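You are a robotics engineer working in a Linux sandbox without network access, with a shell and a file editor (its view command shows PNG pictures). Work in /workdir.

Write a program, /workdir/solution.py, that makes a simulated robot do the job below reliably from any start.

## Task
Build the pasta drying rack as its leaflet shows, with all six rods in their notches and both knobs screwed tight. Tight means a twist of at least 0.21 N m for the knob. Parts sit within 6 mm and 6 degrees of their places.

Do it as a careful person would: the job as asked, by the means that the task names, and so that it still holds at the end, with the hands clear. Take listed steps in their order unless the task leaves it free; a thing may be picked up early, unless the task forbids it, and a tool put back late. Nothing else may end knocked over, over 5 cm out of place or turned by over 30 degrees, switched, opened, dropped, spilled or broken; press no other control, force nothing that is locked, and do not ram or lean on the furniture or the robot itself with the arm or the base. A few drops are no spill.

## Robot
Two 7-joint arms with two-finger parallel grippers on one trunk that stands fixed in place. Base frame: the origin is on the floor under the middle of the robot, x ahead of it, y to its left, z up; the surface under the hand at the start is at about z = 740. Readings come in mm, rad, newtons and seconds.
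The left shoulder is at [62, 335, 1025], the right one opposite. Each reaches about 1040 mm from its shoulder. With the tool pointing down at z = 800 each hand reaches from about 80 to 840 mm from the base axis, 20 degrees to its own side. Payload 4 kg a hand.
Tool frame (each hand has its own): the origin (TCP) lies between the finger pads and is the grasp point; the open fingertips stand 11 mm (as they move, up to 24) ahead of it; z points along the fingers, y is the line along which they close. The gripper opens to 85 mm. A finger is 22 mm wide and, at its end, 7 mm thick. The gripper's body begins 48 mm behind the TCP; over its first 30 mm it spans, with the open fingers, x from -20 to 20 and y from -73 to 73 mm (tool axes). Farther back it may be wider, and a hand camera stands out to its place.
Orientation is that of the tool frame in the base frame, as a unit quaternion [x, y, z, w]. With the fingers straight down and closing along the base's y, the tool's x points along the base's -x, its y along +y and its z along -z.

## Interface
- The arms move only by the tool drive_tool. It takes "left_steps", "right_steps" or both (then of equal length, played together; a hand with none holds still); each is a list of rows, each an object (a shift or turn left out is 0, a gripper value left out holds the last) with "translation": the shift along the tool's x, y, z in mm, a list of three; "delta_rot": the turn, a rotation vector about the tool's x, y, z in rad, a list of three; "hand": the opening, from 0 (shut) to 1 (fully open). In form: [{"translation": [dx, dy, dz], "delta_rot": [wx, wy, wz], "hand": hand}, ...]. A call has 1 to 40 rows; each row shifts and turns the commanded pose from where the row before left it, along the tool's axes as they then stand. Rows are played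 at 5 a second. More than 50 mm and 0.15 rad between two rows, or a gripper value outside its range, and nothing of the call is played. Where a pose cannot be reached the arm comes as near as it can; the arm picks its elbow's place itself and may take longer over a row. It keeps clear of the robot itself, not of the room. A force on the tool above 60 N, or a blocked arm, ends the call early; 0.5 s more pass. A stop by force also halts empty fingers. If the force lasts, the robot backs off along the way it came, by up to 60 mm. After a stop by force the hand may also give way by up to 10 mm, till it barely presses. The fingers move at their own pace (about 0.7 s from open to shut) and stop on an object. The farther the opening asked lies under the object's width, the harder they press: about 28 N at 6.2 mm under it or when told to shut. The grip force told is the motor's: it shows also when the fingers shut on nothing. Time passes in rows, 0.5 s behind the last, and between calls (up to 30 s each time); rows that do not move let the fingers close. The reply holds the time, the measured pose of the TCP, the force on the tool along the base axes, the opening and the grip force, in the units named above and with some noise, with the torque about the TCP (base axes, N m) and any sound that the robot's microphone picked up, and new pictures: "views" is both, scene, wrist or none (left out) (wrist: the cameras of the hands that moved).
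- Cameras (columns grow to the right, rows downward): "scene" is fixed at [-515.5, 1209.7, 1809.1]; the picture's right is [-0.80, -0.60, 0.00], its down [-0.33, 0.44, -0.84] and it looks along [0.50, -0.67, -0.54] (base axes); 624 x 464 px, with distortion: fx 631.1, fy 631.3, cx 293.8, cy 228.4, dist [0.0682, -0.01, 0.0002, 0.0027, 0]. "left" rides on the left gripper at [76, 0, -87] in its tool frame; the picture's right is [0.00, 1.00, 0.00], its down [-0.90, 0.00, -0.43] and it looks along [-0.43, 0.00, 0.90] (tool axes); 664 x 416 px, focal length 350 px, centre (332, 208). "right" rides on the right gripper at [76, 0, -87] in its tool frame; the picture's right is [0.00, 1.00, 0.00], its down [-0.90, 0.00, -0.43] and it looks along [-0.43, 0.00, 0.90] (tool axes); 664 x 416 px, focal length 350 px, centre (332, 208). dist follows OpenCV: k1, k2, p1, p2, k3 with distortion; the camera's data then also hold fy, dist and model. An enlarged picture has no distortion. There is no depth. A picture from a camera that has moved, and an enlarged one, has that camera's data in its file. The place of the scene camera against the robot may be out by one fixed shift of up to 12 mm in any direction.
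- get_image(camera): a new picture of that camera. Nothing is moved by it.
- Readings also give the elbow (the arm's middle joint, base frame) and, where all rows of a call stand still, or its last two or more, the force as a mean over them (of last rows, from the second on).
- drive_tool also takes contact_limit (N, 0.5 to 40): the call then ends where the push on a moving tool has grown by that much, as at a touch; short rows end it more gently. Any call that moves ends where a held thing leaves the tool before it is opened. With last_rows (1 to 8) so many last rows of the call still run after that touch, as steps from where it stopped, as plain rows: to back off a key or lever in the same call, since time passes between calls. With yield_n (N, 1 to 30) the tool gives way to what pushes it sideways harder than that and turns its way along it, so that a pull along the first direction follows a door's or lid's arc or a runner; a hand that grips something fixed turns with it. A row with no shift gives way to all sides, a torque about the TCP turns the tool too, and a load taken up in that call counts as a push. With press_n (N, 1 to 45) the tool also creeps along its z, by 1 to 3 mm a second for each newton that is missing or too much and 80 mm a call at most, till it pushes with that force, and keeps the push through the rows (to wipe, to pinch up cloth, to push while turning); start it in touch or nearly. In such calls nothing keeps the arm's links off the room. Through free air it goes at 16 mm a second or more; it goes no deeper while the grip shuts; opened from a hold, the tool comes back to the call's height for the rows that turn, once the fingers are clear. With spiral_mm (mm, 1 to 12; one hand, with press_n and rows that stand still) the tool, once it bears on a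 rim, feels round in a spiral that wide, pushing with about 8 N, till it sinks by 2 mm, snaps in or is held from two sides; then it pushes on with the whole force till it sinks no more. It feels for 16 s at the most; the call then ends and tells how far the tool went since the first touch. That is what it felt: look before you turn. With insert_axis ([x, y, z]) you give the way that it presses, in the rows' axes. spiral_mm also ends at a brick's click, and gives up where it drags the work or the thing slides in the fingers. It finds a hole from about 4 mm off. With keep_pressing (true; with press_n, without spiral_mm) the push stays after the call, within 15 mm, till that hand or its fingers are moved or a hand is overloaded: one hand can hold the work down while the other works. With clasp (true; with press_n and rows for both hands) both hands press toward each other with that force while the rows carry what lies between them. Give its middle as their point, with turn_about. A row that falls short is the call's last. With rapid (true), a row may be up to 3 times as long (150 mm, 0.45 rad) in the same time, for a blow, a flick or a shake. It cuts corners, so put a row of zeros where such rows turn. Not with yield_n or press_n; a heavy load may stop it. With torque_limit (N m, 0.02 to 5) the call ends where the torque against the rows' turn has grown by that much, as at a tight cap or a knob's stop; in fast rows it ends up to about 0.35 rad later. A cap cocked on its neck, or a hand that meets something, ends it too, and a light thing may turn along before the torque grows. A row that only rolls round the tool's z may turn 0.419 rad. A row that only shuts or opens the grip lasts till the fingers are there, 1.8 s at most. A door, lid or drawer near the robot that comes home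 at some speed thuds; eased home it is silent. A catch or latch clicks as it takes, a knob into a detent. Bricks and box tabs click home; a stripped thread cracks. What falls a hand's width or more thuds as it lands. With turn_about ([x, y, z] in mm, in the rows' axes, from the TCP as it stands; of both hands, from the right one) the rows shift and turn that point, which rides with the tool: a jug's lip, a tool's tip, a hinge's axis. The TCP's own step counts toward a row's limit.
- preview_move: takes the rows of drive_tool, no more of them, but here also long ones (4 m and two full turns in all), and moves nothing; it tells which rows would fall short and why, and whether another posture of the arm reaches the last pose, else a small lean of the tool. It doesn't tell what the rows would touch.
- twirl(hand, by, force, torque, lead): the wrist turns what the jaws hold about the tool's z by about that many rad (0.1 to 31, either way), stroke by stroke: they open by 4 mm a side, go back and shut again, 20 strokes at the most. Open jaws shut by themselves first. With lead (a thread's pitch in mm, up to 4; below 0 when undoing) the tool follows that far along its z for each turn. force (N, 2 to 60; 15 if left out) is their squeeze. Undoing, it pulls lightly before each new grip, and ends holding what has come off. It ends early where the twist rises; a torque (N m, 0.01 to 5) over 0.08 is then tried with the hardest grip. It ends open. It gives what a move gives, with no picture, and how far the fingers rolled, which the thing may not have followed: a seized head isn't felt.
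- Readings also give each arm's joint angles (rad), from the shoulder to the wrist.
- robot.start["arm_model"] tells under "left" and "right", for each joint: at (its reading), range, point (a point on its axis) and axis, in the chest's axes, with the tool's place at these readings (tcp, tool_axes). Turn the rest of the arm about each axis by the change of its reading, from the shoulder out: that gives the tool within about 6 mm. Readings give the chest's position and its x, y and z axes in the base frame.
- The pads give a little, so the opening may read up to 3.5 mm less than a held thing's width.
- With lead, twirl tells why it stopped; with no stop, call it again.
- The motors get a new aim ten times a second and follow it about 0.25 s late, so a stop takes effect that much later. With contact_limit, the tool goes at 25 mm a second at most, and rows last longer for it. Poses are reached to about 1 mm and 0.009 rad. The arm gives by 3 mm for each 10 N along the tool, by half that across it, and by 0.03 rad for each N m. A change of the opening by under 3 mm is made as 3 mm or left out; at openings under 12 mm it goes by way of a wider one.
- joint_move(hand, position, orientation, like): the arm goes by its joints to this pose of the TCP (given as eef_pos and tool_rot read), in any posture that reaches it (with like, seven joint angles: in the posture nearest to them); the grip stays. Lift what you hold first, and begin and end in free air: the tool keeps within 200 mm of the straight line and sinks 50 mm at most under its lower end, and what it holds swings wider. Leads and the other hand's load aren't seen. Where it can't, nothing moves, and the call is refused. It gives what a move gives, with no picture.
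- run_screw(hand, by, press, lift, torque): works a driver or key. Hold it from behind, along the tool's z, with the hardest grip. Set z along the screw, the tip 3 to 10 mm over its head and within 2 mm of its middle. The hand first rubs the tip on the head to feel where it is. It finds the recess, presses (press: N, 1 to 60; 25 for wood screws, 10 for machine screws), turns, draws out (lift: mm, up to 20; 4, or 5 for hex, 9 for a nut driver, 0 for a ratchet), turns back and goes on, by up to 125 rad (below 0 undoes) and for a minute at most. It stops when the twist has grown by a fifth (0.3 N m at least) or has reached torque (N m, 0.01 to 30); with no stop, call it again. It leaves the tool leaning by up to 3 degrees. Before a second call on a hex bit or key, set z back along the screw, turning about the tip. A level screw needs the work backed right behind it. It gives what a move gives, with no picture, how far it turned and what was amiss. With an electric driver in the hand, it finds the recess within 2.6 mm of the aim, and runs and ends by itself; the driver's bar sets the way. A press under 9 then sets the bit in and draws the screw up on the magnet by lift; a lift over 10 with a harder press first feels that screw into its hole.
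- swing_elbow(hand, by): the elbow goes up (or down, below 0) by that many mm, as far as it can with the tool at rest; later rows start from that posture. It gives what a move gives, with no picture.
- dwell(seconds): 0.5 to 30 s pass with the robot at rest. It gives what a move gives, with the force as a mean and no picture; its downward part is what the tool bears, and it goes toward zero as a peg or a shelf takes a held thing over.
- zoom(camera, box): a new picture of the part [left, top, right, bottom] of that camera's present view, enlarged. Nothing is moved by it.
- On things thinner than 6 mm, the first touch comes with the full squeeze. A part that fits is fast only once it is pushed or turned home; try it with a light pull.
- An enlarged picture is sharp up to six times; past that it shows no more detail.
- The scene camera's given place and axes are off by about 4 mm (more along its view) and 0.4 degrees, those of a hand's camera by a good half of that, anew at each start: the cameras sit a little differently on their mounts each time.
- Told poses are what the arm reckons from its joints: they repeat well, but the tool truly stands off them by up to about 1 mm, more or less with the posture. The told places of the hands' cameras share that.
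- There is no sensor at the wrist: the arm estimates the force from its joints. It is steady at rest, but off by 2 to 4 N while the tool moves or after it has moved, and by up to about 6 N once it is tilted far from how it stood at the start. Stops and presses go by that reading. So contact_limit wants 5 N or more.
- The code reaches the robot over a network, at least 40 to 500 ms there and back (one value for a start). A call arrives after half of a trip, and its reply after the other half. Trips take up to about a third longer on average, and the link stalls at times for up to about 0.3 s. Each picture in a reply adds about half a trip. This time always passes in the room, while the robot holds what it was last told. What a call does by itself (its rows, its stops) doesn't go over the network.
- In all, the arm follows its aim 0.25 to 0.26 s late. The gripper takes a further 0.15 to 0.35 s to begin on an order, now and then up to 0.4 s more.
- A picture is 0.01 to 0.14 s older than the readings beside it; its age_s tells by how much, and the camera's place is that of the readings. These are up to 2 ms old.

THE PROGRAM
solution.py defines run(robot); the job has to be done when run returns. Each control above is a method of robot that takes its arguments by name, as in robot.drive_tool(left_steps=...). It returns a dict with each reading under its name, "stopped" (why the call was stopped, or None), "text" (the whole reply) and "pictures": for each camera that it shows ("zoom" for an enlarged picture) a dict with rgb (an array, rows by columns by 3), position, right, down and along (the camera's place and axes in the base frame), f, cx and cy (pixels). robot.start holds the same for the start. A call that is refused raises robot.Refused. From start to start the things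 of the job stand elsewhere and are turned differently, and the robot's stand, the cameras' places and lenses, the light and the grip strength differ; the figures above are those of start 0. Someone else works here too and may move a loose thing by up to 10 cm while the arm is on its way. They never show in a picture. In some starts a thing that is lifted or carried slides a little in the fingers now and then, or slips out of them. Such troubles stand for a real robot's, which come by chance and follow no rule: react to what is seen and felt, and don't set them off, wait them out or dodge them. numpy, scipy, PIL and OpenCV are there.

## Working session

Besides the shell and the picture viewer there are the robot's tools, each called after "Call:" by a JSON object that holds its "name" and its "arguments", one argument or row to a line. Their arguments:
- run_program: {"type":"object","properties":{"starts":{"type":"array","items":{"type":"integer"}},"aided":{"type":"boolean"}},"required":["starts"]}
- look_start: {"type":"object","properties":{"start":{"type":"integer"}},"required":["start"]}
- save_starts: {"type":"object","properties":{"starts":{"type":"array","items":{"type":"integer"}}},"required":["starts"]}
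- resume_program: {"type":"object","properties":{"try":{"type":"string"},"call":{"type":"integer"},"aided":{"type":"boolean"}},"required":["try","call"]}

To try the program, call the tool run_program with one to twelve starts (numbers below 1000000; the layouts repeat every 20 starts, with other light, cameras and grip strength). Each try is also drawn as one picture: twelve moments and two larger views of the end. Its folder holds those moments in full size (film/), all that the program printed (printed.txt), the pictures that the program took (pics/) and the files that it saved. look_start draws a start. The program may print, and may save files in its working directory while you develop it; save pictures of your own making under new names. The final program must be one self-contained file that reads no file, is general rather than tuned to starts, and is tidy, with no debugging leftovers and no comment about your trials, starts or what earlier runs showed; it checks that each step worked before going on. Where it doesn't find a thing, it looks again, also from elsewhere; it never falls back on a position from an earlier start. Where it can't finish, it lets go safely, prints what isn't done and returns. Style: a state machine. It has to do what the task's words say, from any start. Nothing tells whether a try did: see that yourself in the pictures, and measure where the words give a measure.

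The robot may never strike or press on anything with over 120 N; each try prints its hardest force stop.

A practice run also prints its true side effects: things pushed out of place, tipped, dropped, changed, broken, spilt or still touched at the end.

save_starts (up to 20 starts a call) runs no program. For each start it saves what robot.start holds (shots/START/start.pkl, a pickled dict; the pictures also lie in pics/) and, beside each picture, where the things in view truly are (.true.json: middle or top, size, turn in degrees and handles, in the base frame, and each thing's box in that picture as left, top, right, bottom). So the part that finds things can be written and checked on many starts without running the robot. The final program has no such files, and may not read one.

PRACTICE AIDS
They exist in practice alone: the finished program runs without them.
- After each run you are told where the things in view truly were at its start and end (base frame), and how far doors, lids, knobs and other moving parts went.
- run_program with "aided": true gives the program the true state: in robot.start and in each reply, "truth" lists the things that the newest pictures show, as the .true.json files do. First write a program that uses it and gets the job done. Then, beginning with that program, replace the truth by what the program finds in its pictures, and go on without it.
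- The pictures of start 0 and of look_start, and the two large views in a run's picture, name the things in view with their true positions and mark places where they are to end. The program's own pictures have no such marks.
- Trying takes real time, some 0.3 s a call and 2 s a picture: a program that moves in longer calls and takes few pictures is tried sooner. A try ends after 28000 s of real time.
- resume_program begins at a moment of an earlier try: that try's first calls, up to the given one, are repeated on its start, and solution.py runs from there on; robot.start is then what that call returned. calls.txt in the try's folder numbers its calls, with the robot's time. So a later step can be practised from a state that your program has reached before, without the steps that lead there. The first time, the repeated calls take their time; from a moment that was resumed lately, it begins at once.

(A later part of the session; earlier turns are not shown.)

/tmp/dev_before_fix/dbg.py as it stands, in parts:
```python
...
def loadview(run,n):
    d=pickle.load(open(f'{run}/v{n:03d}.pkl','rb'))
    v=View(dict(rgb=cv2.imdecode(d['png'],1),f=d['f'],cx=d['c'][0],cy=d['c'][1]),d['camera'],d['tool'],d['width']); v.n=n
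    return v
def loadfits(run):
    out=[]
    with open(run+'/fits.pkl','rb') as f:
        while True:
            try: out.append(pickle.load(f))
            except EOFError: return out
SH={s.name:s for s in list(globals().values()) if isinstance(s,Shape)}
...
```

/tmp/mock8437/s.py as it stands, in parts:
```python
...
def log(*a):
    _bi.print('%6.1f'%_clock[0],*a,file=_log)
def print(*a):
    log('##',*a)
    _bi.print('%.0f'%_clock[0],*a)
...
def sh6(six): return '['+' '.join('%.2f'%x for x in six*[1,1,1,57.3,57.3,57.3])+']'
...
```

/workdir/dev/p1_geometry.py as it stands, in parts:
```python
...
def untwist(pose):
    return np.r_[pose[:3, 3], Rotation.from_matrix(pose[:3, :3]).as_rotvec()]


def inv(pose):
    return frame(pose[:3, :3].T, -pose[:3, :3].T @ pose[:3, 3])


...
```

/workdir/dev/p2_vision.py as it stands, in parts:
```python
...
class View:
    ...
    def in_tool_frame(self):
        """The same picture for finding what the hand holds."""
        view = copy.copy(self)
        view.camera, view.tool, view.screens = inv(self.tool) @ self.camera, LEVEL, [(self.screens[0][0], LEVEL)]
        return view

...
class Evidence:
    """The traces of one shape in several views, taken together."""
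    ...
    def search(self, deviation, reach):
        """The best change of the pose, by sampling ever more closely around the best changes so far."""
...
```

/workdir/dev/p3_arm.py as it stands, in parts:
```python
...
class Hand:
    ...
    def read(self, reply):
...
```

```bash
cd /workdir; cat dev/p5_plan.py
```

```text
# ----------------------------------------------------------------------------
# The workplace: what stands where, ways through it, and choosing grasps
# ----------------------------------------------------------------------------

LIFT = 70.0
TRAVEL_MARGIN = 30.0
NEAREST_WALL = -455.0
COVERED = 20.0
SHOVE = 16.0
UNSLID = (3.5, 4.0)
REST = {"left": (-0.5, -0.2, 0.0, 1.2, 0.0, 1.2), "right": (0.0, -0.2, 0.0, 1.2, 0.0, 1.2)}


def first_of(options):
    """The first of the options that is not None, if there is one."""
    return next((option for option in options if option is not None), None)


def room_shape(wall):
    """The robot's own mast with its head, the side wall, and the far wall with its shelf."""
    shape = Shape("room").solid((-300, -25, 0), (-30, 25, 2000)).solid((-300, -50, 1440), (30, 50, 2000))
    shape.solid((-300, -1200, 0), (1500, wall, 2000))
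    return shape.solid((980, -900, 0), (1500, 1500, 2000)).solid((800, -900, 1200), (1500, 1500, 2000))


UNSEEN = Shape("anything not yet seen").solid((NEAREST_TABLE, -550, 0), (1200, 800, 810))
UNSEEN.solid((620, -550, 0), (1200, 800, 1010))
PEDESTAL_RADIUS = 75.0


@dataclass
class Access:
    """A way for a hand to hold a part at some pose; the empty hand comes and goes by the offset door."""
    hand: Hand
    grasp: Grasp
    pose: np.ndarray
    door: np.ndarray
    joints: np.ndarray
    cost: float


@dataclass
class Plan:
    """One carry of a part: into a slot or, without one, to a place where it can be gripped anew."""
    part: Part
    pick: Access
    put: Access
    slot: Slot

    def cost(self):
        return self.pick.cost + self.put.cost


class Workplace:
    """What is known of the things on the table, and moves that keep clear of them."""

    def __init__(self, robot):
        self.robot = robot
        self.hands = [Hand(robot, "left"), Hand(robot, "right")]
        elbow, _, tool = self.hands[1].arm.forward(self.hands[1].joints)
        self.room = room_shape(min(NEAREST_WALL, elbow[1] - 45, tool[1, 3] - 60))
        self.base, self.leaflet = None, None
        self.loose, self.trays = [], []
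        self.slots = rack_slots()

    @property
    def built(self):
        return [slot.part for slot in self.slots if slot.part]

    def bodies(self, without=None):
        """The base and the parts that are in no hand, as (shape, pose)."""
        base = [] if self.base is None else [(BASE, self.base)]
        return base + [part.body for part in self.loose + self.built if part is not without]

    def screens(self, without=None):
        """What may hide a part from a camera."""
        return self.bodies(without) + [(LEAFLET, self.leaflet)]

    def open_slots(self):
        """The slots of the first step that is not done."""
        steps = [slot.step for slot in self.slots if not slot.done]
        return [slot for slot in self.slots if not slot.done and slot.step == steps[0]]

    def supports(self, slot):
        """The parts that a slot's part is to sit on, the one that shows best first."""
        filled = {(each.kind, each.end): each.part for each in self.slots}
        if slot.kind is RODS:
            return [filled[ARMS, 0], filled[ARMS, 1]]
        kinds = {POSTS: (), ARMS: (POSTS,), KEEPERS: (ARMS, POSTS), KNOBS: (KEEPERS, POSTS)}[slot.kind]
        return [filled[kind, slot.end] for kind in kinds]

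    def bears(self, slot):
        """Does another part sit on this slot's part?"""
        return any(other.part and (slot.part in self.supports(other) or (slot.kind, other.kind) == (RODS, KEEPERS))
                   for other in self.slots)

    def holds_up(self, part):
        """Does the part reach down to the table or to another thing, so that it can be resting there?"""
        balls = placed(part.pose, part_balls(part.kind.shape))
        return min((balls[:, 2] - balls[:, 3]).min() - TRAY_Z, Clutter(self.bodies()).gaps(balls).min()) < 20

    def seat(self, slot, like=LEVEL):
        """Where the slot's part is to sit on its supports as they stand: the twin pose nearest to like."""
        pose, parts = self.base @ slot.pose, self.supports(slot)
        if slot.kind is RODS:
            y = slot.pose[1, 3]
            near, far = apply(parts[0].pose, (-5, y, 5)), apply(parts[1].pose, (-5, -y, 5))
            skew = heading(far - near) - heading(pose[:3, 2])
            pose = shift(*(near + far) / 2) @ turn("z", skew) @ frame(pose[:3, :3])
        elif parts:
            pose[:3, 3] = apply(parts[-1].pose, (0, 0, 97)) + (slot.pose[2, 3] - 173) * UP
        return nearest_twin(pose, slot.kind.twins, like)

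    def misfit(self, slot, part):
        """How far a part is from the slot's seat, in mm and degrees; a rod or knob may be turned about its axis."""
        seat = self.seat(slot, part.pose)
        mm, degrees = gap(seat, part.pose)
        return mm, angle(seat[:3, 2], part.pose[:3, 2]) if part.kind in (RODS, KNOBS) else degrees

    def move_rack(self, change):
        self.base = change @ self.base
        for part in self.built:
            part.pose = change @ part.pose

    def settle(self, kinds=KINDS):
        """Take the rack's parts of these kinds to sit squarely in their seats; a knob keeps its turn and height."""
        for slot in self.slots:
            if slot.part and slot.kind in kinds:
                seat = self.seat(slot, slot.part.pose)
                slot.part.pose = shift(*(seat - slot.part.pose)[:2, 3]) @ slot.part.pose if slot.kind is KNOBS else seat

    def clutter(self, without=None):
        fixed = [(tray.fence, tray.pose) for tray in self.trays] + [(self.room, LEVEL)]
        fixed.append((UNSEEN, LEVEL) if self.leaflet is None else (LEAFLET, self.leaflet))
        return Clutter(self.bodies(without) + fixed)

    def pedestal_gaps(self, balls):
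        offsets = [balls[..., :3] - hand.arm.shoulder for hand in self.hands]
        distances = [np.hypot(norm(each[..., :2]), np.maximum(each[..., 2], 0)) for each in offsets]
        return np.minimum(*distances) - PEDESTAL_RADIUS - balls[..., 3]

    def other(self, hand):
        return self.hands[hand is self.hands[0]]

    def gaps(self, hand, postures):
        """The least gap between the arm, with what it holds, and anything else, in each posture."""
        own = hand_balls(round(hand.width))
        if hand.load:
            swings = [turn("y", swing) @ hand.load.pose for swing in ((0,) if hand.load.sure else (0, 45, 90, -45))]
            own = np.vstack([own, *(placed(pose, part_balls(hand.load.kind.shape)) for pose in swings)])
        balls = []
        for joints in postures:
            elbow, wrist, tool = hand.arm.forward(joints)
            balls.append(np.vstack([placed(tool, own), link_balls(hand.arm.shoulder, elbow, wrist)]))
        balls = np.array(balls)
        other = self.other(hand)
        elbow, wrist, tool = other.arm.forward(np.r_[REST[other.side], 0.0])
        idle = np.vstack([link_balls(other.arm.shoulder, elbow, wrist), link_balls(wrist, wrist, tool[:3, 3])[6:]])
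        between = (norm(balls[..., None, :3] - idle[:, :3]) - idle[:, 3]).min(-1) - balls[..., 3] - 20
        least = np.min([self.clutter().gaps(balls), balls[..., 2] - balls[..., 3] - TRAY_Z, between], (0, 2))
        return np.minimum(least, self.pedestal_gaps(balls[:, :len(own)]).min(1) + TRAVEL_MARGIN / 2)

    def posture(self, hand, tool):
        """The easiest clear posture for a pose in free air, and its cost; None if there is none."""
        joints, _, strain = hand.arm.solve(tool)
        strain = strain + 0.25 * np.abs(joints - hand.joints).max(1)
        order = [k for k in np.argsort(strain)[:8] if np.isfinite(strain[k])]
        for k, room in zip(order, self.gaps(hand, joints[order]) if order else ()):
            if room > TRAVEL_MARGIN:
                return joints[k], strain[k]
        return None

    def within_reach(self, hand, tool, margin=8.0):
        """Can the tool go straight to this nearby pose?"""
        joints, _, strain = hand.arm.solve(tool)
        change = np.where(np.isfinite(strain), np.abs(joints - hand.joints).max(1), np.inf)
        if change.min() > 0.9:
            return False
        return self.gaps(hand, np.linspace(hand.joints, joints[np.argmin(change)], 5)[1:]).min() > margin

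    def detours(self, hand, joints):
        """Postures near this one that stand higher or farther back."""
        tool = hand.arm.forward(joints)[2]
        found = []
        for pose in ([shift(z=rise) @ tool for rise in (60, 130, 210, 300)]
                     + [shift(z=rise) @ tool @ shift(z=-130) for rise in (0, 130)]):
            options, _, strain = hand.arm.solve(pose)
            change = np.abs(options - joints).max(1)
            for k in {np.argmin(change + share * strain) for share in (0.1, 1.0)}:
                if np.isfinite(strain[k]) and change[k] < 1.8:
                    found.append(options[k])
        found += [joints - (0, back, 0, out, 0, 0, 0)
                  for back, out in ((0.3, 0), (0.6, 0), (0, 0.6), (0.3, 0.8), (0.6, 0.4)) if joints[3] - out > 0.2]
        return [joints] + [each for each in found if hand.arm.is_regular(each)]

    def route(self, hand, goal):
        """The shortest chain of postures to the goal whose straight joint paths keep clear."""
        start = hand.joints
        outs, ins = self.detours(hand, start), self.detours(hand, goal)
        ends = self.gaps(hand, [start, goal]) - 3
        checked = {}

        def slack(a, b):
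            """The margin that a leg keeps, apart from what it cannot keep near the route's ends."""
            if (id(a), id(b)) not in checked:
                path = np.linspace(a, b, int(np.abs(b - a).max() / 0.05) + 2)
                gaps = self.gaps(hand, path)
                near_ends = [end + 50 * np.abs(path - joints).max(1) for end, joints in zip(ends, (start, goal))]
                excused = gaps >= np.minimum(*near_ends)
                checked[id(a), id(b)] = gaps[~excused].min(initial=np.inf)
            return checked[id(a), id(b)]

        tall = [np.r_[REST[hand.side], end[6]] for end in (start, goal)]
        chains = [[start] + [a] * (a is not start) + between + [b] * (b is not goal) + [goal]
                  for a in outs for b in ins for between in ([], tall)]
        chains.sort(key=lambda chain: (np.abs(np.diff(chain, axis=0)).max(1) + 0.3).sum())
        margins = TRAVEL_MARGIN * np.array((1.7, 1, 0.5) if hand.load else (1, 0.5))
        for margin, chain in itertools.product(margins, chains):
            if all(slack(a, b) >= margin for a, b in zip(chain, chain[1:])):
                return chain
        raise Blocked(f"no clear way for the {hand.side} arm")

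    def travel(self, hand, tool, like):
        """Take the tool through free air to a pose, in about this posture, after the other arm has made room."""
        options, _, strain = hand.arm.solve(tool)
        if not np.isfinite(strain).any():
            raise Blocked(f"a pose is out of the {hand.side} arm's reach")
        self.park(self.other(hand))
        self.follow(hand, tool, options[np.argmin(np.where(np.isfinite(strain), norm(options - like), np.inf))])

    def visit(self, hand, vantages):
        """Go, with open fingers, to the first of these vantages to which there is a way; was there one?"""
        for _, tool, joints in vantages[:5]:
            with contextlib.suppress(Blocked):
                self.travel(hand, tool, joints)
                hand.grip(85)
                return True
        return False

    def follow(self, hand, tool, joints):
        for station in self.route(hand, joints)[1:-1]:
            hand.stride(station)
        hand.stride(joints, tool)

    def park(self, hand):
        """Stand an idle arm up tall, out of the other's way."""
        joints = np.r_[REST[hand.side], np.clip(hand.joints[6], -1.6, 1.6)]
        if np.abs(hand.joints - joints)[[1, 3, 5]].max() > 0.2:
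            self.follow(hand, hand.arm.forward(joints)[2], joints)

    def vantages(self, hand, target, reach, yaws=range(0, 360, 30), leans=(0,), bearings=(0,)):
        """The reachable ones of these poses to look at the target from, easiest first: (cost, tool, joints)."""
        options = []
        for yaw, lean, bearing in itertools.product(yaws, leans, bearings):
            tool = hand.viewpoint(target, reach, yaw, lean, bearing)
            if found := self.posture(hand, tool):
                options.append((found[1], tool, found[0]))
        return sorted(options, key=lambda option: option[0])

    def access(self, hand, grasp, shape, pose, rise, clutter):
        """Can the hand hold a part at this pose, stand higher by rise with it, and come and go without it?"""
        tool = pose @ grasp.tool
        if tool[2, 2] > -0.3 or abs(tool[2, 1]) > 0.6:
            return None
        joints, elbows, strain = hand.arm.solve(tool)
        if not np.isfinite(strain).any():
            return None
        heights = apply(pose, shape.corners)[:, 2]
        doors = [LIFT * UP]
        if heights.max() > tool[2, 3] + 40:
            doors = [25 * UP - 45 * unit(tool[:3, 2] * (1, 1, 0)), (heights.max() + 45 - tool[2, 3]) * UP]
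        own = hand_balls(grasp.opening)
        fingers = own[:, 3] < 8
        floor = self.ground(apply(tool, own[:, :3]), 4.0) + np.where(fingers, 0.3, 5.0)
        for door in doors:
            tools = [tool, shift(z=rise) @ tool, shift(*door) @ tool]
            solutions = [(joints, elbows, strain)] + [hand.arm.solve(each) for each in tools[1:]]
            worst = np.max([np.where(np.abs(each[0] - joints).max(1) < 1, each[2], np.inf) for each in solutions], 0)
            if not np.isfinite(worst).any():
                continue
            balls = np.array([placed(each, own) for each in tools])
            room = clutter.gaps(balls) - np.where(fingers, 0.5, 5.0)
            if min(room.min(), (balls[..., 2] - balls[..., 3] - floor).min(), self.pedestal_gaps(balls).min()) < 0:
                continue
            tightness = 2.0 / (1 + room[:, fingers].min()) + 10.0 / (5 + room[:, ~fingers].min())
            for k in np.argsort(worst)[:4]:
                links = [link_balls(hand.arm.shoulder, solution[1][k], each[:3, 3] - hand.arm.wrist * each[:3, 2])
                         for solution, each in zip(solutions, tools)]
                if np.isfinite(worst[k]) and clutter.gaps(np.array(links)).min() > 20:
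                    return Access(hand, grasp, pose, door, joints[k], worst[k] + tightness + grasp.cost / 2)
        return None

    def accesses(self, kind, poses, rise, pairs, clutter):
        """The best access to any of the poses for each of the pairs (hand, grasp) that has one."""
        found = {}
        for pair, pose in itertools.product(pairs, poses):
            access = self.access(*pair, kind.shape, pose, rise, clutter)
            if access and (pair not in found or access.cost < found[pair].cost):
                found[pair] = access
        return found

    def as_held(self, access, pose, rise):
        """The access for the part as it now sits in the hand; None if it has slid so that there is none."""
        hand, shape = access.hand, access.hand.load.kind.shape
        grasp = replace(access.grasp, tool=inv(hand.load.pose))
        if within(gap(grasp.tool, access.grasp.tool), UNSLID):
            return access
        return None if shape is KNOB else self.access(hand, grasp, shape, pose, rise, self.clutter())

    def seat_accesses(self, slot, pairs, clutter):
        poses = [self.seat(slot) @ twin for twin in slot.kind.twins]
        return self.accesses(slot.kind, poses, slot.kind.hover, [pair for pair in pairs if pair[1].seats], clutter)

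    def pick_accesses(self, part, instead_of=None):
        pairs = [pair for pair in itertools.product(self.hands, part.kind.grasps) if pair not in part.failed]
        clutter = self.clutter(instead_of or part)
        found = self.accesses(part.kind, [part.pose], LIFT, pairs, clutter)
        if clutter.gaps(placed(shift(z=15) @ part.pose, part_balls(part.kind.shape))).min() < -5:
            for access in found.values():
                access.cost += COVERED
        return found

    def direct_plan(self, parts, slots):
        """The cheapest way to take one of the parts to one of the slots in a single grip."""
        plans = []
        picks = {part: self.pick_accesses(part) for part in parts}
        pairs = list(dict.fromkeys(pair for found in picks.values() for pair in found))
        for slot in slots:
            seats = self.seat_accesses(slot, pairs, self.clutter(parts[0] if len(parts) == 1 else None))
            plans += [Plan(part, found[pair], seats[pair], slot)
                      for part, found in picks.items() for pair in found if pair in seats]
        return min(plans, key=Plan.cost, default=None)

    def on_rack(self, part):
        return part.pose[2, 3] > self.base[2, 3] + 20

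    def carry_plan(self, parts, slots):
        """The next carry that brings one of the parts nearer to one of the slots; what lies on the rack goes first."""
        for group in filter(None, (list(filter(self.on_rack, parts)), parts)):
            if plan := self.direct_plan(group, slots) or first_of(self.regrasp_plan(part, slots) for part in group):
                return plan
        return None

    def shove_plan(self, parts):
        """A short drag under shut fingers for the uppermost of the parts that lie too near something to be gripped."""
        hemmed = [part for part in parts if not self.on_rack(part) and not self.pick_accesses(part)]
        return first_of(self.freeing_drag(part) for part in sorted(hemmed, key=lambda part: -part.pose[2, 3]))

    def freeing_drag(self, part):
        """The drag toward the nearest place where the part could be gripped, and not toward the table's edge."""
        kind, clutter, own = part.kind, self.clutter(part), inv(part.pose)
        yaw = heading(part.pose[:3, :3] @ kind.shape.axis)
        top = apply(own, (*part.pose[:2, 3], part.corners[:, 2].max() + 2))
        for distance in (10, 20, 35):
            plans = []
            for bearing in yaw + np.arange(0, 360, 45 if kind is KNOBS else 90):
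                way = turn("z", bearing)[:3, 0]
                if (part.corners + SHOVE * way)[:, 0].min() < min(part.corners[:, 0].min() - 3, NEAREST_TABLE + 110):
                    continue
                if not self.pick_accesses(Part(kind, shift(*distance * way) @ part.pose), part):
                    continue
                across = own[:3, :3] @ np.cross(way, UP)
                presses = [pinch(top, -own[:3, 2], flip * across, 0.0, cost=0.0, play=0.0) for flip in (1, -1)]
                starts = self.accesses(kind, [part.pose], LIFT, itertools.product(self.hands, presses), clutter)
                ends = self.accesses(kind, [shift(*SHOVE * way) @ part.pose], LIFT, starts, clutter)
                plans += [Plan(part, starts[pair], end, None) for pair, end in ends.items()]
            if plans:
                return min(plans, key=Plan.cost)
        return None

    def tightening_plan(self, slot):
        """A grip on a knob that sits on its stud."""
        pairs = [(hand, grasp) for hand in self.hands for grasp in KNOBS.grasps if grasp.seats]
        found = self.accesses(KNOBS, [slot.part.pose], LIFT, pairs, self.clutter(slot.part)).values()
        return min((Plan(slot.part, each, each, slot) for each in found), key=Plan.cost, default=None)

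    def ground(self, points, margin=0.0):
        """The height of the top under the points."""
        heights = np.full(len(points), TABLE_Z)
        for tray in self.trays:
            heights[tray.covers(points, margin)] = TRAY_Z
        return heights

    def free_rests(self, part):
        """Poses in which the part could be laid down, at a few free and level places that lie well apart."""
        clutter, balls = self.clutter(part), part_balls(part.kind.shape)
        grid = np.array([(x, y, TRAY_Z + 10, 0) for x in range(330, 600, 20) for y in range(-100, 620, 20)], float)
        rim = np.array([(x, y, 0) for x, y in circle(16, 4)])
        front = max((tray.pose[0, 3] - BOARD.extent[0] for tray in self.trays), default=330) + 20
        poses, spots = [], []
        for spot in grid[np.argsort(norm(grid[:, :2] - (440, 300)) / 5 - np.minimum(clutter.gaps(grid), 70))]:
            if len(spots) == 7 or any(norm(spot - taken) < 70 for taken in spots):
                continue
            count = len(poses)
            for yaw, rest in itertools.product(range(0, 360, 30), part.kind.rests):
                pose = shift(*spot[:2], self.ground(spot[None, :3])[0]) @ turn("z", yaw) @ rest
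                body = placed(pose, balls)
                under = (body[:, None, :3] + rim).reshape(-1, 3)
                if np.ptp(self.ground(under)) == 0 and under[:, 0].min() > front and clutter.gaps(body).min() > 14:
                    poses.append(pose)
            if len(poses) > count:
                spots.append(spot)
        return poses

    def regrasp_plan(self, part, slots):
        """The first leg of the shortest chain of picking up and laying down that ends in one of the slots."""
        kind, clutter, rests = part.kind, self.clutter(part), self.free_rests(part)
        pairs = list(itertools.product(self.hands, kind.grasps))
        picks = self.pick_accesses(part)
        first_legs = [self.accesses(kind, [pose], LIFT, picks, clutter) for pose in rests]
        to_go = {}
        for slot in slots:
            for pair, access in self.seat_accesses(slot, pairs, clutter).items():
                to_go[pair] = min(to_go.get(pair, np.inf), access.cost)
        for _ in range(3):
            plans, farther = [], dict(to_go)
            onward = [min((to_go[pair] + access.cost for pair, access
                           in self.accesses(kind, [pose], LIFT, to_go, clutter).items()), default=np.inf)
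                      for pose in rests]
            for cost, legs in zip(onward, first_legs):
                plans += [(cost + picks[pair].cost + leg.cost + leg.pose[2, 3] / 25, Plan(part, picks[pair], leg, None))
                          for pair, leg in legs.items() if np.isfinite(cost)]
            if plans:
                return min(plans, key=lambda plan: plan[0])[1]
            for cost, pose in zip(onward, rests):
                for pair, access in self.accesses(kind, [pose], LIFT, pairs * int(np.isfinite(cost)), clutter).items():
                    farther[pair] = min(farther.get(pair, np.inf), cost + access.cost)
            to_go = farther
        return None
```

```bash
cd /workdir; cat dev/t27.py; echo ------; cat dev/t20.py; echo ------; cat dev/sv.py; echo -----; cat dev/t28.py; ls runs | tr '\n' ' '; df -h . | tail -1
```

```text
import re,glob,numpy as np,sys
name=sys.argv[1]; n=0
for r in sorted(glob.glob('runs/0[12][0-9]_start*')):
    if r<'runs/017': continue
    try: L=open(r+'/log.txt').read().split('\n')
    except: continue
    st=''; grp={}
    for l in L:
        m=re.search(r'STATE (\w+)',l)
        if m: st=m[1]
        m=re.search(r'^ *([\d.]+) +fit '+name+r'\* \[(\d+)\].* d \[(.*)\] sup ([\d.]+) len (\d+)',l)
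        if m: grp.setdefault(m[2],[]).append((m[1],st,np.array(m[3].split(),float),float(m[4]),int(m[5])))
    for k,g in grp.items():
        n+=1; best=g[0]
        for f in g[1:3]:
            if f[3]>best[3]+0.08: best=f
        if best is not g[0] or np.abs(best[2][:2]).max()>1.0 or g[0][3]<0.6: print(r[5:],g[0][0],g[0][1],'v',k,'unmoved %.2f'%g[0][3],'best %.2f'%best[3],best[2],best[4])
print(n)
------
exec(open('dev/sv.py').read())
VERBOSE[0]=False
from types import SimpleNamespace as NS
ims=[]
for r in sorted(glob.glob('runs/020_*')+glob.glob('runs/018_*')):
    F=[f for f in loadfits(r) if f[7]]; seen=set()
    for ns,name,g,dev,pose,scr,sup,inhand in F:
        if ns[0] in seen: continue
        seen.add(ns[0])
        if sup>0.72: continue
        v=loadview(r,ns[0]); kind=[K for K in KINDS if K.shape is SH[name]][0]
        me=NS(place=NS(bodies=lambda:[(SH[a],v.tool@b) for a,b in scr]))
        t=time.time(); p=Job.find_load(me,NS(load=Part(kind,g)),v)
        print(r[-2:],ns,name,'tight sup %.2f'%sup,None if p is None else np.round(untwist(inv(g)@p)*[1,1,1,57,57,57],1),'%.1fs'%(time.time()-t),'cos %.2f'%abs(unit((inv(v.tool)@v.camera)[:3,3])@(g if p is None else p)[:3,:3]@kind.shape.axis),flush=True)
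        if p is None or not within(gap(g,p),(3,3)): ims.append((r[-2:]+':%d'%ns[0],overlay(v,[(kind.shape,v.tool@(g if p is None else p))])))
mont([i[1] for i in ims],'dev/m1.png',3,0.66,[i[0] for i in ims])
------
import glob,time,os
os.makedirs('/tmp/sv%d'%os.getpid(),exist_ok=True); os.chdir('/tmp/sv%d'%os.getpid())
for f in sorted(glob.glob('/workdir/dev/p[1-7]_*.py'))+['/workdir/dev/'+x for x in('devhooks.py','jobhooks.py','dbg.py')]: exec(open(f).read())
os.chdir('/workdir'); print=_bi.print
sys.path.insert(0,'dev'); from mont import mont
def R(key): return sorted(glob.glob('runs/'+key))[-1]
def survey_data(r,k=1):
    D=pickle.load(open(f'{r}/survey{k}.pkl','rb')); V=[]
    for n,c in D['views']: v=loadview(r,n); v.camera=c; V.append(v)
    return D,V
def tpose(t):
    c=shift(*t['centre'])@turn('z',t['yaw']); n=t['name']
    return {'post':(POST,c@turn('x',90)),'notched arm':(ARM,c),'rod':(ROD,c@turn('z',90)@turn('x',90)),'keeper strip':(KEEPER,c),'knob':(KNOB,c),'rack base':(BASE,c@shift(z=27)),'rod board':(BOARD,c@turn('z',90)@shift(z=-3)),'post board':(BOARD,c@turn('z',90)@shift(z=-3))}.get(n)
-----
exec(open('dev/sv.py').read())
import re
VERBOSE[0]=False
for r in sorted(glob.glob('runs/02[01]_start*')):
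    S=sorted(glob.glob(r+'/s*_review.pkl'))
    if not S: continue
    L=open(r+'/log.txt').read(); i=L.index('STATE review'); m=re.search(r'best rod \[([\d, ]+)\]',L[i:])
    V=[loadview(r,int(n)) for n in m[1].split(',')]
    J=_restore(open(S[0],'rb').read(),None); W=J.place
    slots=[s for s in W.slots if s.kind is RODS]
    try: J.measure_supports(slots[0],V,3.0)
    except Lost as e: print(r,e); continue
    W.settle([RODS]); out=[]
    for s in slots:
        f=confirm(V,s.part,W.screens(s.part)); out.append('%.1f/%.2f'%(_mf(W,s,Part(RODS,f.pose))[0],f.support))
    print(r[5:],len(V),*out,flush=True)
002_start8 003_start1 004_start1 005_start7 006_start7 007_start4 007_start7 008_start7 009_start15 010_start15 011_start15 012_start15 013_start15 014_start15 015_start20 015_start21 015_start23 015_start24 016_start22 016_start25 016_start26 016_start27 016_start28 016_start29 016_start30 016_start31 016_start32 016_start33 016_start34 016_start36 017_start40 017_start41 017_start42 017_start43 017_start44 017_start45 017_start46 017_start47 018_start40 018_start41 018_start42 018_start43 018_start44 018_start45 018_start46 018_start47 019_start46 020_start48 020_start49 020_start50 020_start51 020_start52 020_start53 020_start54 020_start55 021_start56 021_start57 021_start58 021_start59 021_start60 021_start61 021_start62 021_start63 021_start64 021_start65 021_start66 021_start67 022_start65 023_start68 023_start69 023_start70 023_start71 023_start72 023_start73 023_start74 023_start75 023_start77 023_start78 023_start80 023_start86 /dev/vda        252G  7.1G   75G   9% /
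```

```bash
cd /workdir; cat dev/p1_geometry.py | sed -n 1,301p
```

```text
"""Build the pasta drying rack: posts, notched arms, six rods, keeper strips and knobs, in the leaflet's order.

The hands' cameras find the parts by fitting their shapes to the edges in the pictures. A state machine (Job) then
takes one part at a time: it chooses a hand and a grip, picks the part, measures it in the fingers and its seat on
the rack, lowers it by feel and checks it. After any trouble it gets clear, looks over the table again and goes on.
"""

import contextlib
import copy
import enum
import functools
import itertools
from collections import Counter
from dataclasses import dataclass, replace

import cv2
import numpy as np
from scipy.ndimage import gaussian_filter1d
from scipy.spatial.transform import Rotation

# ----------------------------------------------------------------------------
# Poses: 4 x 4 matrices, millimetres
# ----------------------------------------------------------------------------

X, Y, UP = np.eye(3)
LEVEL = np.eye(4)


def frame(rot=np.eye(3), pos=(0, 0, 0)):
    pose = np.eye(4)
    pose[:3, :3], pose[:3, 3] = rot, pos
    return pose


def shift(x=0.0, y=0.0, z=0.0):
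    return frame(pos=(x, y, z))


def turn(axis, degrees):
    return frame(Rotation.from_euler(axis, degrees, degrees=True).as_matrix())


def twist(six):
    return frame(Rotation.from_rotvec(six[3:]).as_matrix(), six[:3])


def untwist(pose):
    return np.r_[pose[:3, 3], Rotation.from_matrix(pose[:3, :3]).as_rotvec()]


def inv(pose):
    return frame(pose[:3, :3].T, -pose[:3, :3].T @ pose[:3, 3])


def apply(pose, points):
    return np.asarray(points, float) @ pose[:3, :3].T + pose[:3, 3]


def norm(vectors):
    return np.linalg.norm(vectors, axis=-1)


def unit(vectors):
    vectors = np.asarray(vectors, float)
    return vectors / (norm(vectors)[..., None] + 1e-12)


def heading(vector):
    return np.degrees(np.arctan2(vector[1], vector[0]))


def angle(a, b):
    return np.degrees(np.arccos(np.clip(unit(a) @ unit(b), -1, 1)))


def gap(a, b):
    """Distance (mm) and angle (degrees) between two poses."""
    six = untwist(inv(a) @ b)
    return norm(six[:3]), np.degrees(norm(six[3:]))


def within(offset, limits):
    return all(each < limit for each, limit in zip(offset, limits))


def nearest_twin(pose, twins, like):
    """Of the poses that look like this one, the one that is turned most nearly like another."""
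    return min((pose @ twin for twin in twins), key=lambda each: gap(each, like)[1])


def spread(mm, degrees):
    """Standard deviations of a pose along and about its own axes."""
    return np.r_[np.broadcast_to(mm, 3), np.radians(np.broadcast_to(degrees, 3))].astype(float)


# ----------------------------------------------------------------------------
# Shapes of the parts
# ----------------------------------------------------------------------------

BEVEL = 0.2


class Shape:
    """Solids (which hide and collide) and edges (which show in pictures) of a rigid thing."""

    def __init__(self, name):
        self.name = name
        self.boxes, self.drums, self.edges, self.walls = [], [], [], []

    def corners(self):
        return np.array(self.edges, float)[:, 0]

    def extent(self):
        return np.abs(self.corners).max(0)

    def axis(self):
        """The direction of its longest side."""
        return np.eye(3)[np.argmax(self.extent)]

    def outline(self, polygon, z):
        corners = [(x, y, z) for x, y in polygon]
        self.edges += zip(corners, corners[1:] + corners[:1])
        return self

    def solid(self, lo, hi):
        self.boxes.append((lo, hi))
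        return self

    def block(self, width, length, z0, z1, x=0.0, bevel=BEVEL):
        """A box with all of its edges, which are rounded and so show a little inside."""
        polygon = rectangle(width - 2 * bevel, length - 2 * bevel, x)
        self.outline(polygon, z0 + bevel).outline(polygon, z1 - bevel)
        self.edges += [((a, b, z0), (a, b, z1)) for a, b in polygon]
        return self.solid((x - width / 2, -length / 2, z0), (x + width / 2, length / 2, z1))

    def drum(self, polygon, z0, z1):
        """A round body about z; its flank shows only where it turns away from the camera."""
        self.walls.append((np.array(polygon), z0, z1))
        self.drums.append((norm(polygon).min(), z0, z1))
        return self.outline(polygon, z0).outline(polygon, z1)


def rectangle(width, length, x=0.0):
    return [(x + a * width / 2, b * length / 2) for a, b in ((-1, -1), (1, -1), (1, 1), (-1, 1))]


def circle(radius, count=24, lobes=0.0):
    turns = np.arange(count) * 2 * np.pi / count
    radii = radius - lobes * (1 - np.cos(8 * turns)) / 2
    return list(zip(radii * np.cos(turns), radii * np.sin(turns)))


SOCKET_X = 115.0
NOTCH_Y = (-96.0, -62.0, -28.0, 28.0, 62.0, 96.0)


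def base_shape():
    """Origin in the middle of the sockets' top plane, x from socket to socket."""
    shape = Shape("base").block(280, 170, -54, -36, bevel=0.3)
    for x in (-SOCKET_X, SOCKET_X):
        shape.block(42, 60, -35.3, 0, x, 0.4).outline(rectangle(19.2, 29.2, x), -0.3)
    return shape


def post_shape():
    """Origin in the middle of the whole length, z toward the stud."""
    return Shape("post").block(18, 28, -112, 68).block(12, 20, 68, 97).drum(circle(2.8, 12), 97, 112)


def arm_shape():
    """Origin in the middle, y along the arm, the notches on top and open toward +x."""
    shape = Shape("arm").solid((-13, -112, -11), (13, 112, -1)).solid((-13, -112, -1), (-5, 112, 11))
    x, y, z = 13 - BEVEL, 112 - BEVEL, 11 - BEVEL
    comb, start = [(-x, y), (-x, -y), (x, -y)], -112
    for mid in NOTCH_Y:
        a, b = mid - 6.8, mid + 6.8
        comb += [(x, a), (-4.8, a), (-4.8, b), (x, b)]
        shape.edges += [((x, a, z), (x, a, -1)), ((x, a, -1), (x, b, -1)), ((x, b, -1), (x, b, z))]
        shape.solid((-5, start, -1), (13, a, 11))
        start = b
    shape.solid((-5, start, -1), (13, 112, 11)).outline(comb + [(x, y)], z).outline(rectangle(2 * x, 2 * y), -z)
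    shape.edges += [((a, b, -z), (a, b, z)) for a, b in rectangle(2 * x, 2 * y)]
    return shape.outline(rectangle(13.2, 21.2), z).outline(rectangle(13.2, 21.2), -z)


def keeper_shape():
    shape = Shape("keeper").block(26, 224, -5, 5)
    return shape.outline(rectangle(13.2, 21.2), 5 - BEVEL).outline(rectangle(13.2, 21.2), BEVEL - 5)


def rod_shape():
    """Origin in the middle, z along the rod, whose ends are chamfered."""
    shape = Shape("rod").drum(circle(6), -116.5, 116.5)
    shape.drums.append((4.5, -118, 118))
    return shape.outline(circle(4.5, 12), -118).outline(circle(4.5, 12), 118)


def knob_shape():
    """Origin in the middle, z toward the lobed head, x through a lobe."""
    shape = Shape("knob").drum(circle(16, 48, 1.5), -4, 8.5).drum(circle(13), -10, -4)
    shape.drums.append((13.2, 8.5, 10))
    return shape.outline(circle(14.8, 48, 1.4), 10).outline(circle(3.2, 12), 10).outline(circle(3.4, 12), -10)


def board_shape():
    """A board that the parts come on. Origin in the middle of its top, x toward its rim."""
    return Shape("board").block(330, 260, -10, 0, bevel=0.4).block(6, 260, 0, 16, 162, 0.4)


def fence_shape(cradles):
    """What stands up from a board: the rim and, on the one for the rods, two rails of cradles."""
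    shape = Shape("fence").solid((159, -130, 0), (165, 130, 16))
    for y in (-78, 78) if cradles else ():
        shape.solid((-155, y - 6, 0), (152, y + 6, 8)).solid((-155, y - 6, 0), (58, y + 6, 15))
    return shape


def leaflet_shape():
    """Origin in the middle of the lower edge, z up along the leaning sheet, y to its back."""
    shape = Shape("leaflet").solid((-212, 0, 0), (212, 70, 305))
    corners = [(-210, 0, 0), (210, 0, 0), (210, 0, 303), (-210, 0, 303)]
    shape.edges += zip(corners, corners[1:] + corners[:1])
    return shape


def finger_shape(width):
    """The fingers at this opening, in the tool's frame, a little larger than they are."""
    shape, half, tip = Shape("fingers"), width / 2, fingertip(width)
    for side in (-1, 1):
        for x, inner, outer, z0, z1 in ((12.5, half - 1.0, half + 9, tip - 40, tip + 1.5),
                                        (9, half, half + 15, tip - 40, tip - 4),
                                        (15, half - 1.0, half + 28, tip - 70, tip - 33),
                                        (21, 0, 75, -80, tip - 58)):
            y0, y1 = sorted((side * inner, side * outer))
            shape.solid((-x, y0, z0), (x, y1, z1))
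    return shape


def fingertip(width):
    """How far the fingertips stand ahead of the TCP: they swing forward as they close."""
    return float(np.interp(width, (0, 20, 40, 60, 75, 85), (24.3, 23.8, 22.0, 18.6, 14.6, 11.0)))


BASE, POST, ARM, KEEPER, ROD, KNOB = base_shape(), post_shape(), arm_shape(), keeper_shape(), rod_shape(), knob_shape()
BOARD, RIM, CRADLES, LEAFLET = board_shape(), fence_shape(False), fence_shape(True), leaflet_shape()


def hidden(shape, pose, eye, points, margin=0.45):
    """Which of the points does this shape hide from the eye?"""
    back = inv(pose)
    origin, ends = apply(back, eye), apply(back, points)
    ray = ends - origin
    ray[np.abs(ray) < 1e-9] = 1e-9
    result = np.zeros(len(points), bool)
    for lo, hi in shape.boxes:
        a, b = (np.add(lo, margin) - origin) / ray, (np.subtract(hi, margin) - origin) / ray
        enter, leave = np.minimum(a, b).max(1), np.maximum(a, b).min(1)
        result |= (enter < leave) & (enter < 1) & (leave > 0)
    for radius, z0, z1 in shape.drums:
        a, b = (z0 + margin - origin[2]) / ray[:, 2], (z1 - margin - origin[2]) / ray[:, 2]
        enter, leave = np.maximum(np.minimum(a, b), 0), np.minimum(np.maximum(a, b), 1)
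        nearest = np.clip(-(ray[:, :2] @ origin[:2]) / norm(ray[:, :2]) ** 2, enter, leave)
        result |= (enter < leave) & (norm(origin[:2] + nearest[:, None] * ray[:, :2]) < radius - margin)
    return result


def edge_points(shape, eye, pitch):
    """Points on the edges and contours as seen from the eye (own frame), their directions and shares of edge."""
    edges = list(shape.edges)
    for polygon, z0, z1 in shape.walls:
        side = np.roll(polygon, -1, 0) - polygon
        facing = ((eye[:2] - polygon) * np.c_[side[:, 1], -side[:, 0]]).sum(1) > 0
        edges += [((x, y, z0), (x, y, z1)) for x, y in polygon[facing != np.roll(facing, 1)]]
    starts, ends = np.array(edges, float).transpose(1, 0, 2)
    length = norm(ends - starts)
    count = np.ceil(length / pitch).astype(int)
    which = np.repeat(np.arange(len(count)), count)
    part = (np.arange(len(which)) - np.repeat(np.cumsum(count) - count, count) + 0.5) / count[which]
    along = (ends - starts)[which]
    return starts[which] + part[:, None] * along, unit(along), (length / count)[which]


class Clutter:
    """Things (shape, pose) as a set of boxes, for measuring gaps."""

    def __init__(self, things):
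        boxes = [(pose, lo, hi) for shape, pose in things
                 for lo, hi in shape.boxes + [((-r, -r, z0), (r, r, z1)) for r, z0, z1 in shape.drums]]
        poses, lo, hi = (np.array(column, float) for column in zip(*boxes))
        self.rot, self.half = poses[:, :3, :3], (hi - lo)[:, None] / 2
        self.offset = poses[:, None, :3, 3] @ self.rot + (lo + hi)[:, None] / 2

    def gaps(self, balls):
        """The gap between each ball (x, y, z, radius) and the nearest box."""
        beyond = np.abs(balls.reshape(-1, 4)[:, :3] @ self.rot - self.offset) - self.half
        outside = np.maximum(beyond, 0)
        distance = np.sqrt(np.einsum("ijk,ijk->ij", outside, outside).min(0))
        return distance.reshape(balls.shape[:-1]) - balls[..., 3]
```

```bash
cd /workdir; export OMP_NUM_THREADS=1; cat > dev/t33.py <<'EOF'
exec(open('dev/sv.py').read())
import re
VERBOSE[0]=False
for r in sorted(glob.glob('runs/02[013]_*')+glob.glob('runs/018_*')):
    F=[f for f in loadfits(r) if f[7]]; grp={}
    st={}; s=''
    for l in open(r+'/log.txt'):
        m=re.search(r'STATE (\w+)',l)
        if m: s=m[1]
        m=re.search(r'^ *([\d.]+) +fit \w+\* \[(\d+)\]',l)
        if m: st[int(m[2])]=(m[1],s)
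    for f in F: grp.setdefault(f[0][0],[]).append(f)
    for n,g in grp.items():
        best=g[0]; name=best[1]
        for f in g[1:3]:
            if f[6]>best[6]+(0.15 if name=='rod' else 0.08): best=f
        if best is g[0]: continue
        v=loadview(r,n).in_tool_frame(); shape=SH[name]
        six=untwist(inv(g[0][4])@best[4])
        E=Evidence([v],shape,best[4],2.0,[(SH[a],b) for a,b in best[5]])
        d=np.abs(E.jacobian@untwist(inv(best[4])@g[0][4]))
        print(r[5:],*st[n],name,'v',n,'unm %.2f best %.2f'%(g[0][6],best[6]),sh6(six),'edge mm: max %.1f p95 %.1f p75 %.1f; px max %.1f'%(d.max(),np.percentile(d,95),np.percentile(d,75),(d/E.scale).max()),flush=True)
EOF
python3 dev/t33.py
```

```text
018_start40 248.7 insert post v 22 unm 0.39 best 0.49 [0.03 -2.43 -9.23 5.11 -0.08 0.01] edge mm: max 11.3 p95 11.3 p75 0.4; px max 30.8
018_start40 316.4 insert post v 31 unm 0.39 best 0.47 [0.02 -0.30 -11.71 3.01 -0.08 0.00] edge mm: max 12.6 p95 12.6 p75 0.3; px max 31.0
018_start40 1315.3 align rod v 129 unm 0.60 best 0.80 [0.27 -17.05 8.50 10.76 0.09 -0.01] edge mm: max 14.7 p95 14.2 p75 11.4; px max 75.9
018_start41 225.8 insert post v 21 unm 0.42 best 0.52 [0.13 -1.59 -4.54 1.39 0.19 -0.01] edge mm: max 4.5 p95 4.5 p75 0.2; px max 12.6
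018_start41 288.1 insert post v 29 unm 0.36 best 0.47 [0.03 -1.78 -6.16 0.32 -0.03 0.00] edge mm: max 4.6 p95 4.6 p75 0.2; px max 12.5
018_start43 212.7 insert post v 21 unm 0.42 best 0.52 [0.04 -2.27 -5.48 1.00 0.05 -0.01] edge mm: max 4.4 p95 4.4 p75 0.1; px max 11.9
018_start44 246.6 insert post v 21 unm 0.40 best 0.50 [0.18 -3.74 -5.00 -0.32 0.08 -0.02] edge mm: max 1.7 p95 1.7 p75 0.4; px max 4.5
018_start45 205.4 insert post v 21 unm 0.41 best 0.51 [-0.03 -1.02 -5.42 -1.64 0.04 -0.00] edge mm: max 2.2 p95 2.2 p75 0.3; px max 5.9
018_start45 360.3 insert post v 39 unm 0.38 best 0.49 [-0.02 -0.32 -8.35 0.69 -0.03 0.01] edge mm: max 7.8 p95 7.8 p75 0.1; px max 21.0
018_start46 215.9 insert post v 21 unm 0.42 best 0.52 [0.12 2.76 -11.59 -0.21 -0.01 -0.01] edge mm: max 11.4 p95 11.4 p75 0.4; px max 29.1
020_start48 396.7 align arm v 36 unm 0.75 best 0.89 [0.17 -1.05 -1.89 -0.49 0.01 0.15] edge mm: max 0.7 p95 0.6 p75 0.4; px max 2.6
020_start50 318.6 pick post v 27 unm 0.87 best 0.96 [-0.29 0.38 1.32 1.03 -0.10 0.04] edge mm: max 0.3 p95 0.3 p75 0.3; px max 0.9
020_start50 333.3 align post v 28 unm 0.45 best 0.80 [-0.19 17.07 -12.68 -23.00 0.27 0.13] edge mm: max 14.1 p95 14.0 p75 1.6; px max 30.8
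020_start52 287.9 pick post v 27 unm 0.80 best 0.88 [0.03 1.09 2.16 1.04 0.02 0.00] edge mm: max 0.3 p95 0.2 p75 0.2; px max 0.7
020_start52 502.4 align arm v 49 unm 0.84 best 0.92 [0.09 -0.61 -1.07 0.34 -0.06 0.03] edge mm: max 0.9 p95 0.7 p75 0.3; px max 2.8
020_start53 212.7 pick post v 18 unm 0.87 best 0.95 [-0.03 -0.01 1.54 1.36 0.05 0.00] edge mm: max 0.3 p95 0.3 p75 0.2; px max 0.9
020_start53 227.5 align post v 19 unm 0.80 best 0.95 [0.03 -1.73 -10.81 1.27 0.04 0.00] edge mm: max 9.6 p95 9.6 p75 0.1; px max 25.8
020_start53 249.2 insert post v 22 unm 0.83 best 0.92 [-0.02 -1.37 -0.00 -0.86 -0.01 0.00] edge mm: max 0.2 p95 0.2 p75 0.2; px max 0.5
020_start53 543.6 align arm v 53 unm 0.75 best 0.87 [0.02 -0.22 -2.38 1.04 -0.12 -0.01] edge mm: max 1.8 p95 1.5 p75 0.4; px max 5.0
020_start54 214.1 align post v 19 unm 0.67 best 0.91 [0.12 -0.68 -24.10 2.88 0.11 0.03] edge mm: max 23.1 p95 23.0 p75 0.3; px max 60.5
020_start54 425.1 align arm v 45 unm 0.79 best 0.89 [0.07 1.23 -1.85 1.04 -0.22 -0.16] edge mm: max 0.9 p95 0.7 p75 0.4; px max 3.7
021_start56 230.4 align post v 21 unm 0.87 best 0.97 [-0.17 -5.29 -0.64 2.75 -0.08 0.02] edge mm: max 0.5 p95 0.5 p75 0.3; px max 1.7
021_start56 272.7 insert post v 24 unm 0.82 best 0.90 [0.07 4.31 0.00 -1.39 -0.00 -0.01] edge mm: max 0.4 p95 0.4 p75 0.3; px max 1.2
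021_start56 382.2 align post v 34 unm 0.83 best 0.92 [0.56 -2.55 -3.97 -1.65 0.10 -0.07] edge mm: max 0.8 p95 0.8 p75 0.7; px max 2.2
021_start56 417.0 insert post v 38 unm 0.74 best 0.89 [-0.29 3.62 -0.00 1.14 0.02 0.03] edge mm: max 0.7 p95 0.6 p75 0.6; px max 1.9
021_start57 349.0 insert post v 31 unm 0.86 best 0.96 [-0.02 2.65 -0.00 -0.83 0.01 0.00] edge mm: max 0.2 p95 0.2 p75 0.2; px max 0.6
021_start57 2291.1 lay_down rod v 209 unm 0.70 best 0.86 [-0.41 5.70 -0.01 -4.93 -0.34 -0.01] edge mm: max 1.7 p95 1.7 p75 1.3; px max 7.2
021_start58 785.8 align arm v 82 unm 0.82 best 0.90 [-0.05 0.62 -0.38 1.43 0.02 -0.16] edge mm: max 0.6 p95 0.5 p75 0.2; px max 2.7
021_start59 282.1 pick post v 27 unm 0.85 best 0.98 [-0.11 0.97 1.89 1.07 0.06 0.01] edge mm: max 0.4 p95 0.4 p75 0.4; px max 1.2
021_start61 701.3 insert rod v 85 unm 0.78 best 0.95 [-0.07 6.67 0.01 -0.09 0.11 0.00] edge mm: max 0.5 p95 0.4 p75 0.3; px max 1.3
021_start62 1068.9 align keeper v 121 unm 0.67 best 0.81 [-0.01 1.00 -3.20 3.74 0.01 0.06] edge mm: max 1.1 p95 1.0 p75 0.7; px max 3.0
021_start63 756.0 insert rod v 94 unm 0.73 best 0.90 [0.22 2.54 0.01 -2.12 -0.08 -0.00] edge mm: max 0.5 p95 0.5 p75 0.5; px max 2.3
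021_start64 305.9 pick post v 27 unm 0.86 best 0.96 [0.06 0.55 1.50 1.03 0.12 -0.01] edge mm: max 0.3 p95 0.3 p75 0.2; px max 0.9
021_start64 1130.5 align keeper v 121 unm 0.78 best 0.94 [0.13 -2.31 -2.42 -0.26 -0.01 -0.09] edge mm: max 0.6 p95 0.5 p75 0.4; px max 2.4
021_start66 207.5 align post v 19 unm 0.65 best 0.86 [0.15 1.18 -3.90 1.60 -0.12 -0.01] edge mm: max 5.9 p95 5.9 p75 0.6; px max 16.0
023_start68 270.9 align post v 28 unm 0.75 best 0.89 [0.46 -1.73 -3.24 -1.68 0.03 -0.06] edge mm: max 0.8 p95 0.8 p75 0.7; px max 2.0
023_start70 289.7 pick post v 27 unm 0.72 best 0.83 [-0.09 0.87 -7.03 2.42 0.08 -0.03] edge mm: max 9.2 p95 9.2 p75 0.6; px max 24.5
023_start70 315.9 lay_down post v 29 unm 0.79 best 0.96 [-0.00 1.73 12.96 -2.03 -0.01 0.02] edge mm: max 12.2 p95 12.2 p75 0.2; px max 32.9
023_start71 412.6 align arm v 46 unm 0.71 best 0.85 [0.22 -1.00 -2.74 -0.39 0.03 0.51] edge mm: max 1.6 p95 1.3 p75 0.7; px max 3.8
023_start71 1423.1 align knob v 161 unm 0.66 best 0.77 [-0.37 -0.91 1.44 0.47 -0.12 -0.33] edge mm: max 0.3 p95 0.3 p75 0.2; px max 0.9
023_start72 1726.1 pick knob v 160 unm 0.74 best 0.82 [-1.23 0.29 0.30 -0.48 -1.36 2.05] edge mm: max 0.7 p95 0.7 p75 0.2; px max 1.8
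023_start73 1869.7 insert rod v 217 unm 0.65 best 0.84 [0.36 2.85 -0.00 1.33 0.22 -0.00] edge mm: max 0.5 p95 0.5 p75 0.4; px max 1.5
023_start74 298.0 align post v 28 unm 0.85 best 0.94 [0.05 -4.09 -2.12 0.68 -0.02 -0.01] edge mm: max 0.4 p95 0.4 p75 0.3; px max 1.0
023_start75 985.8 align keeper v 113 unm 0.72 best 0.82 [-0.15 1.70 -2.08 1.91 -0.01 0.00] edge mm: max 0.7 p95 0.6 p75 0.5; px max 2.7
023_start86 944.9 align keeper v 113 unm 0.79 best 0.87 [-0.09 1.45 -1.80 1.49 -0.00 0.20] edge mm: max 0.8 p95 0.7 p75 0.3; px max 3.1
```

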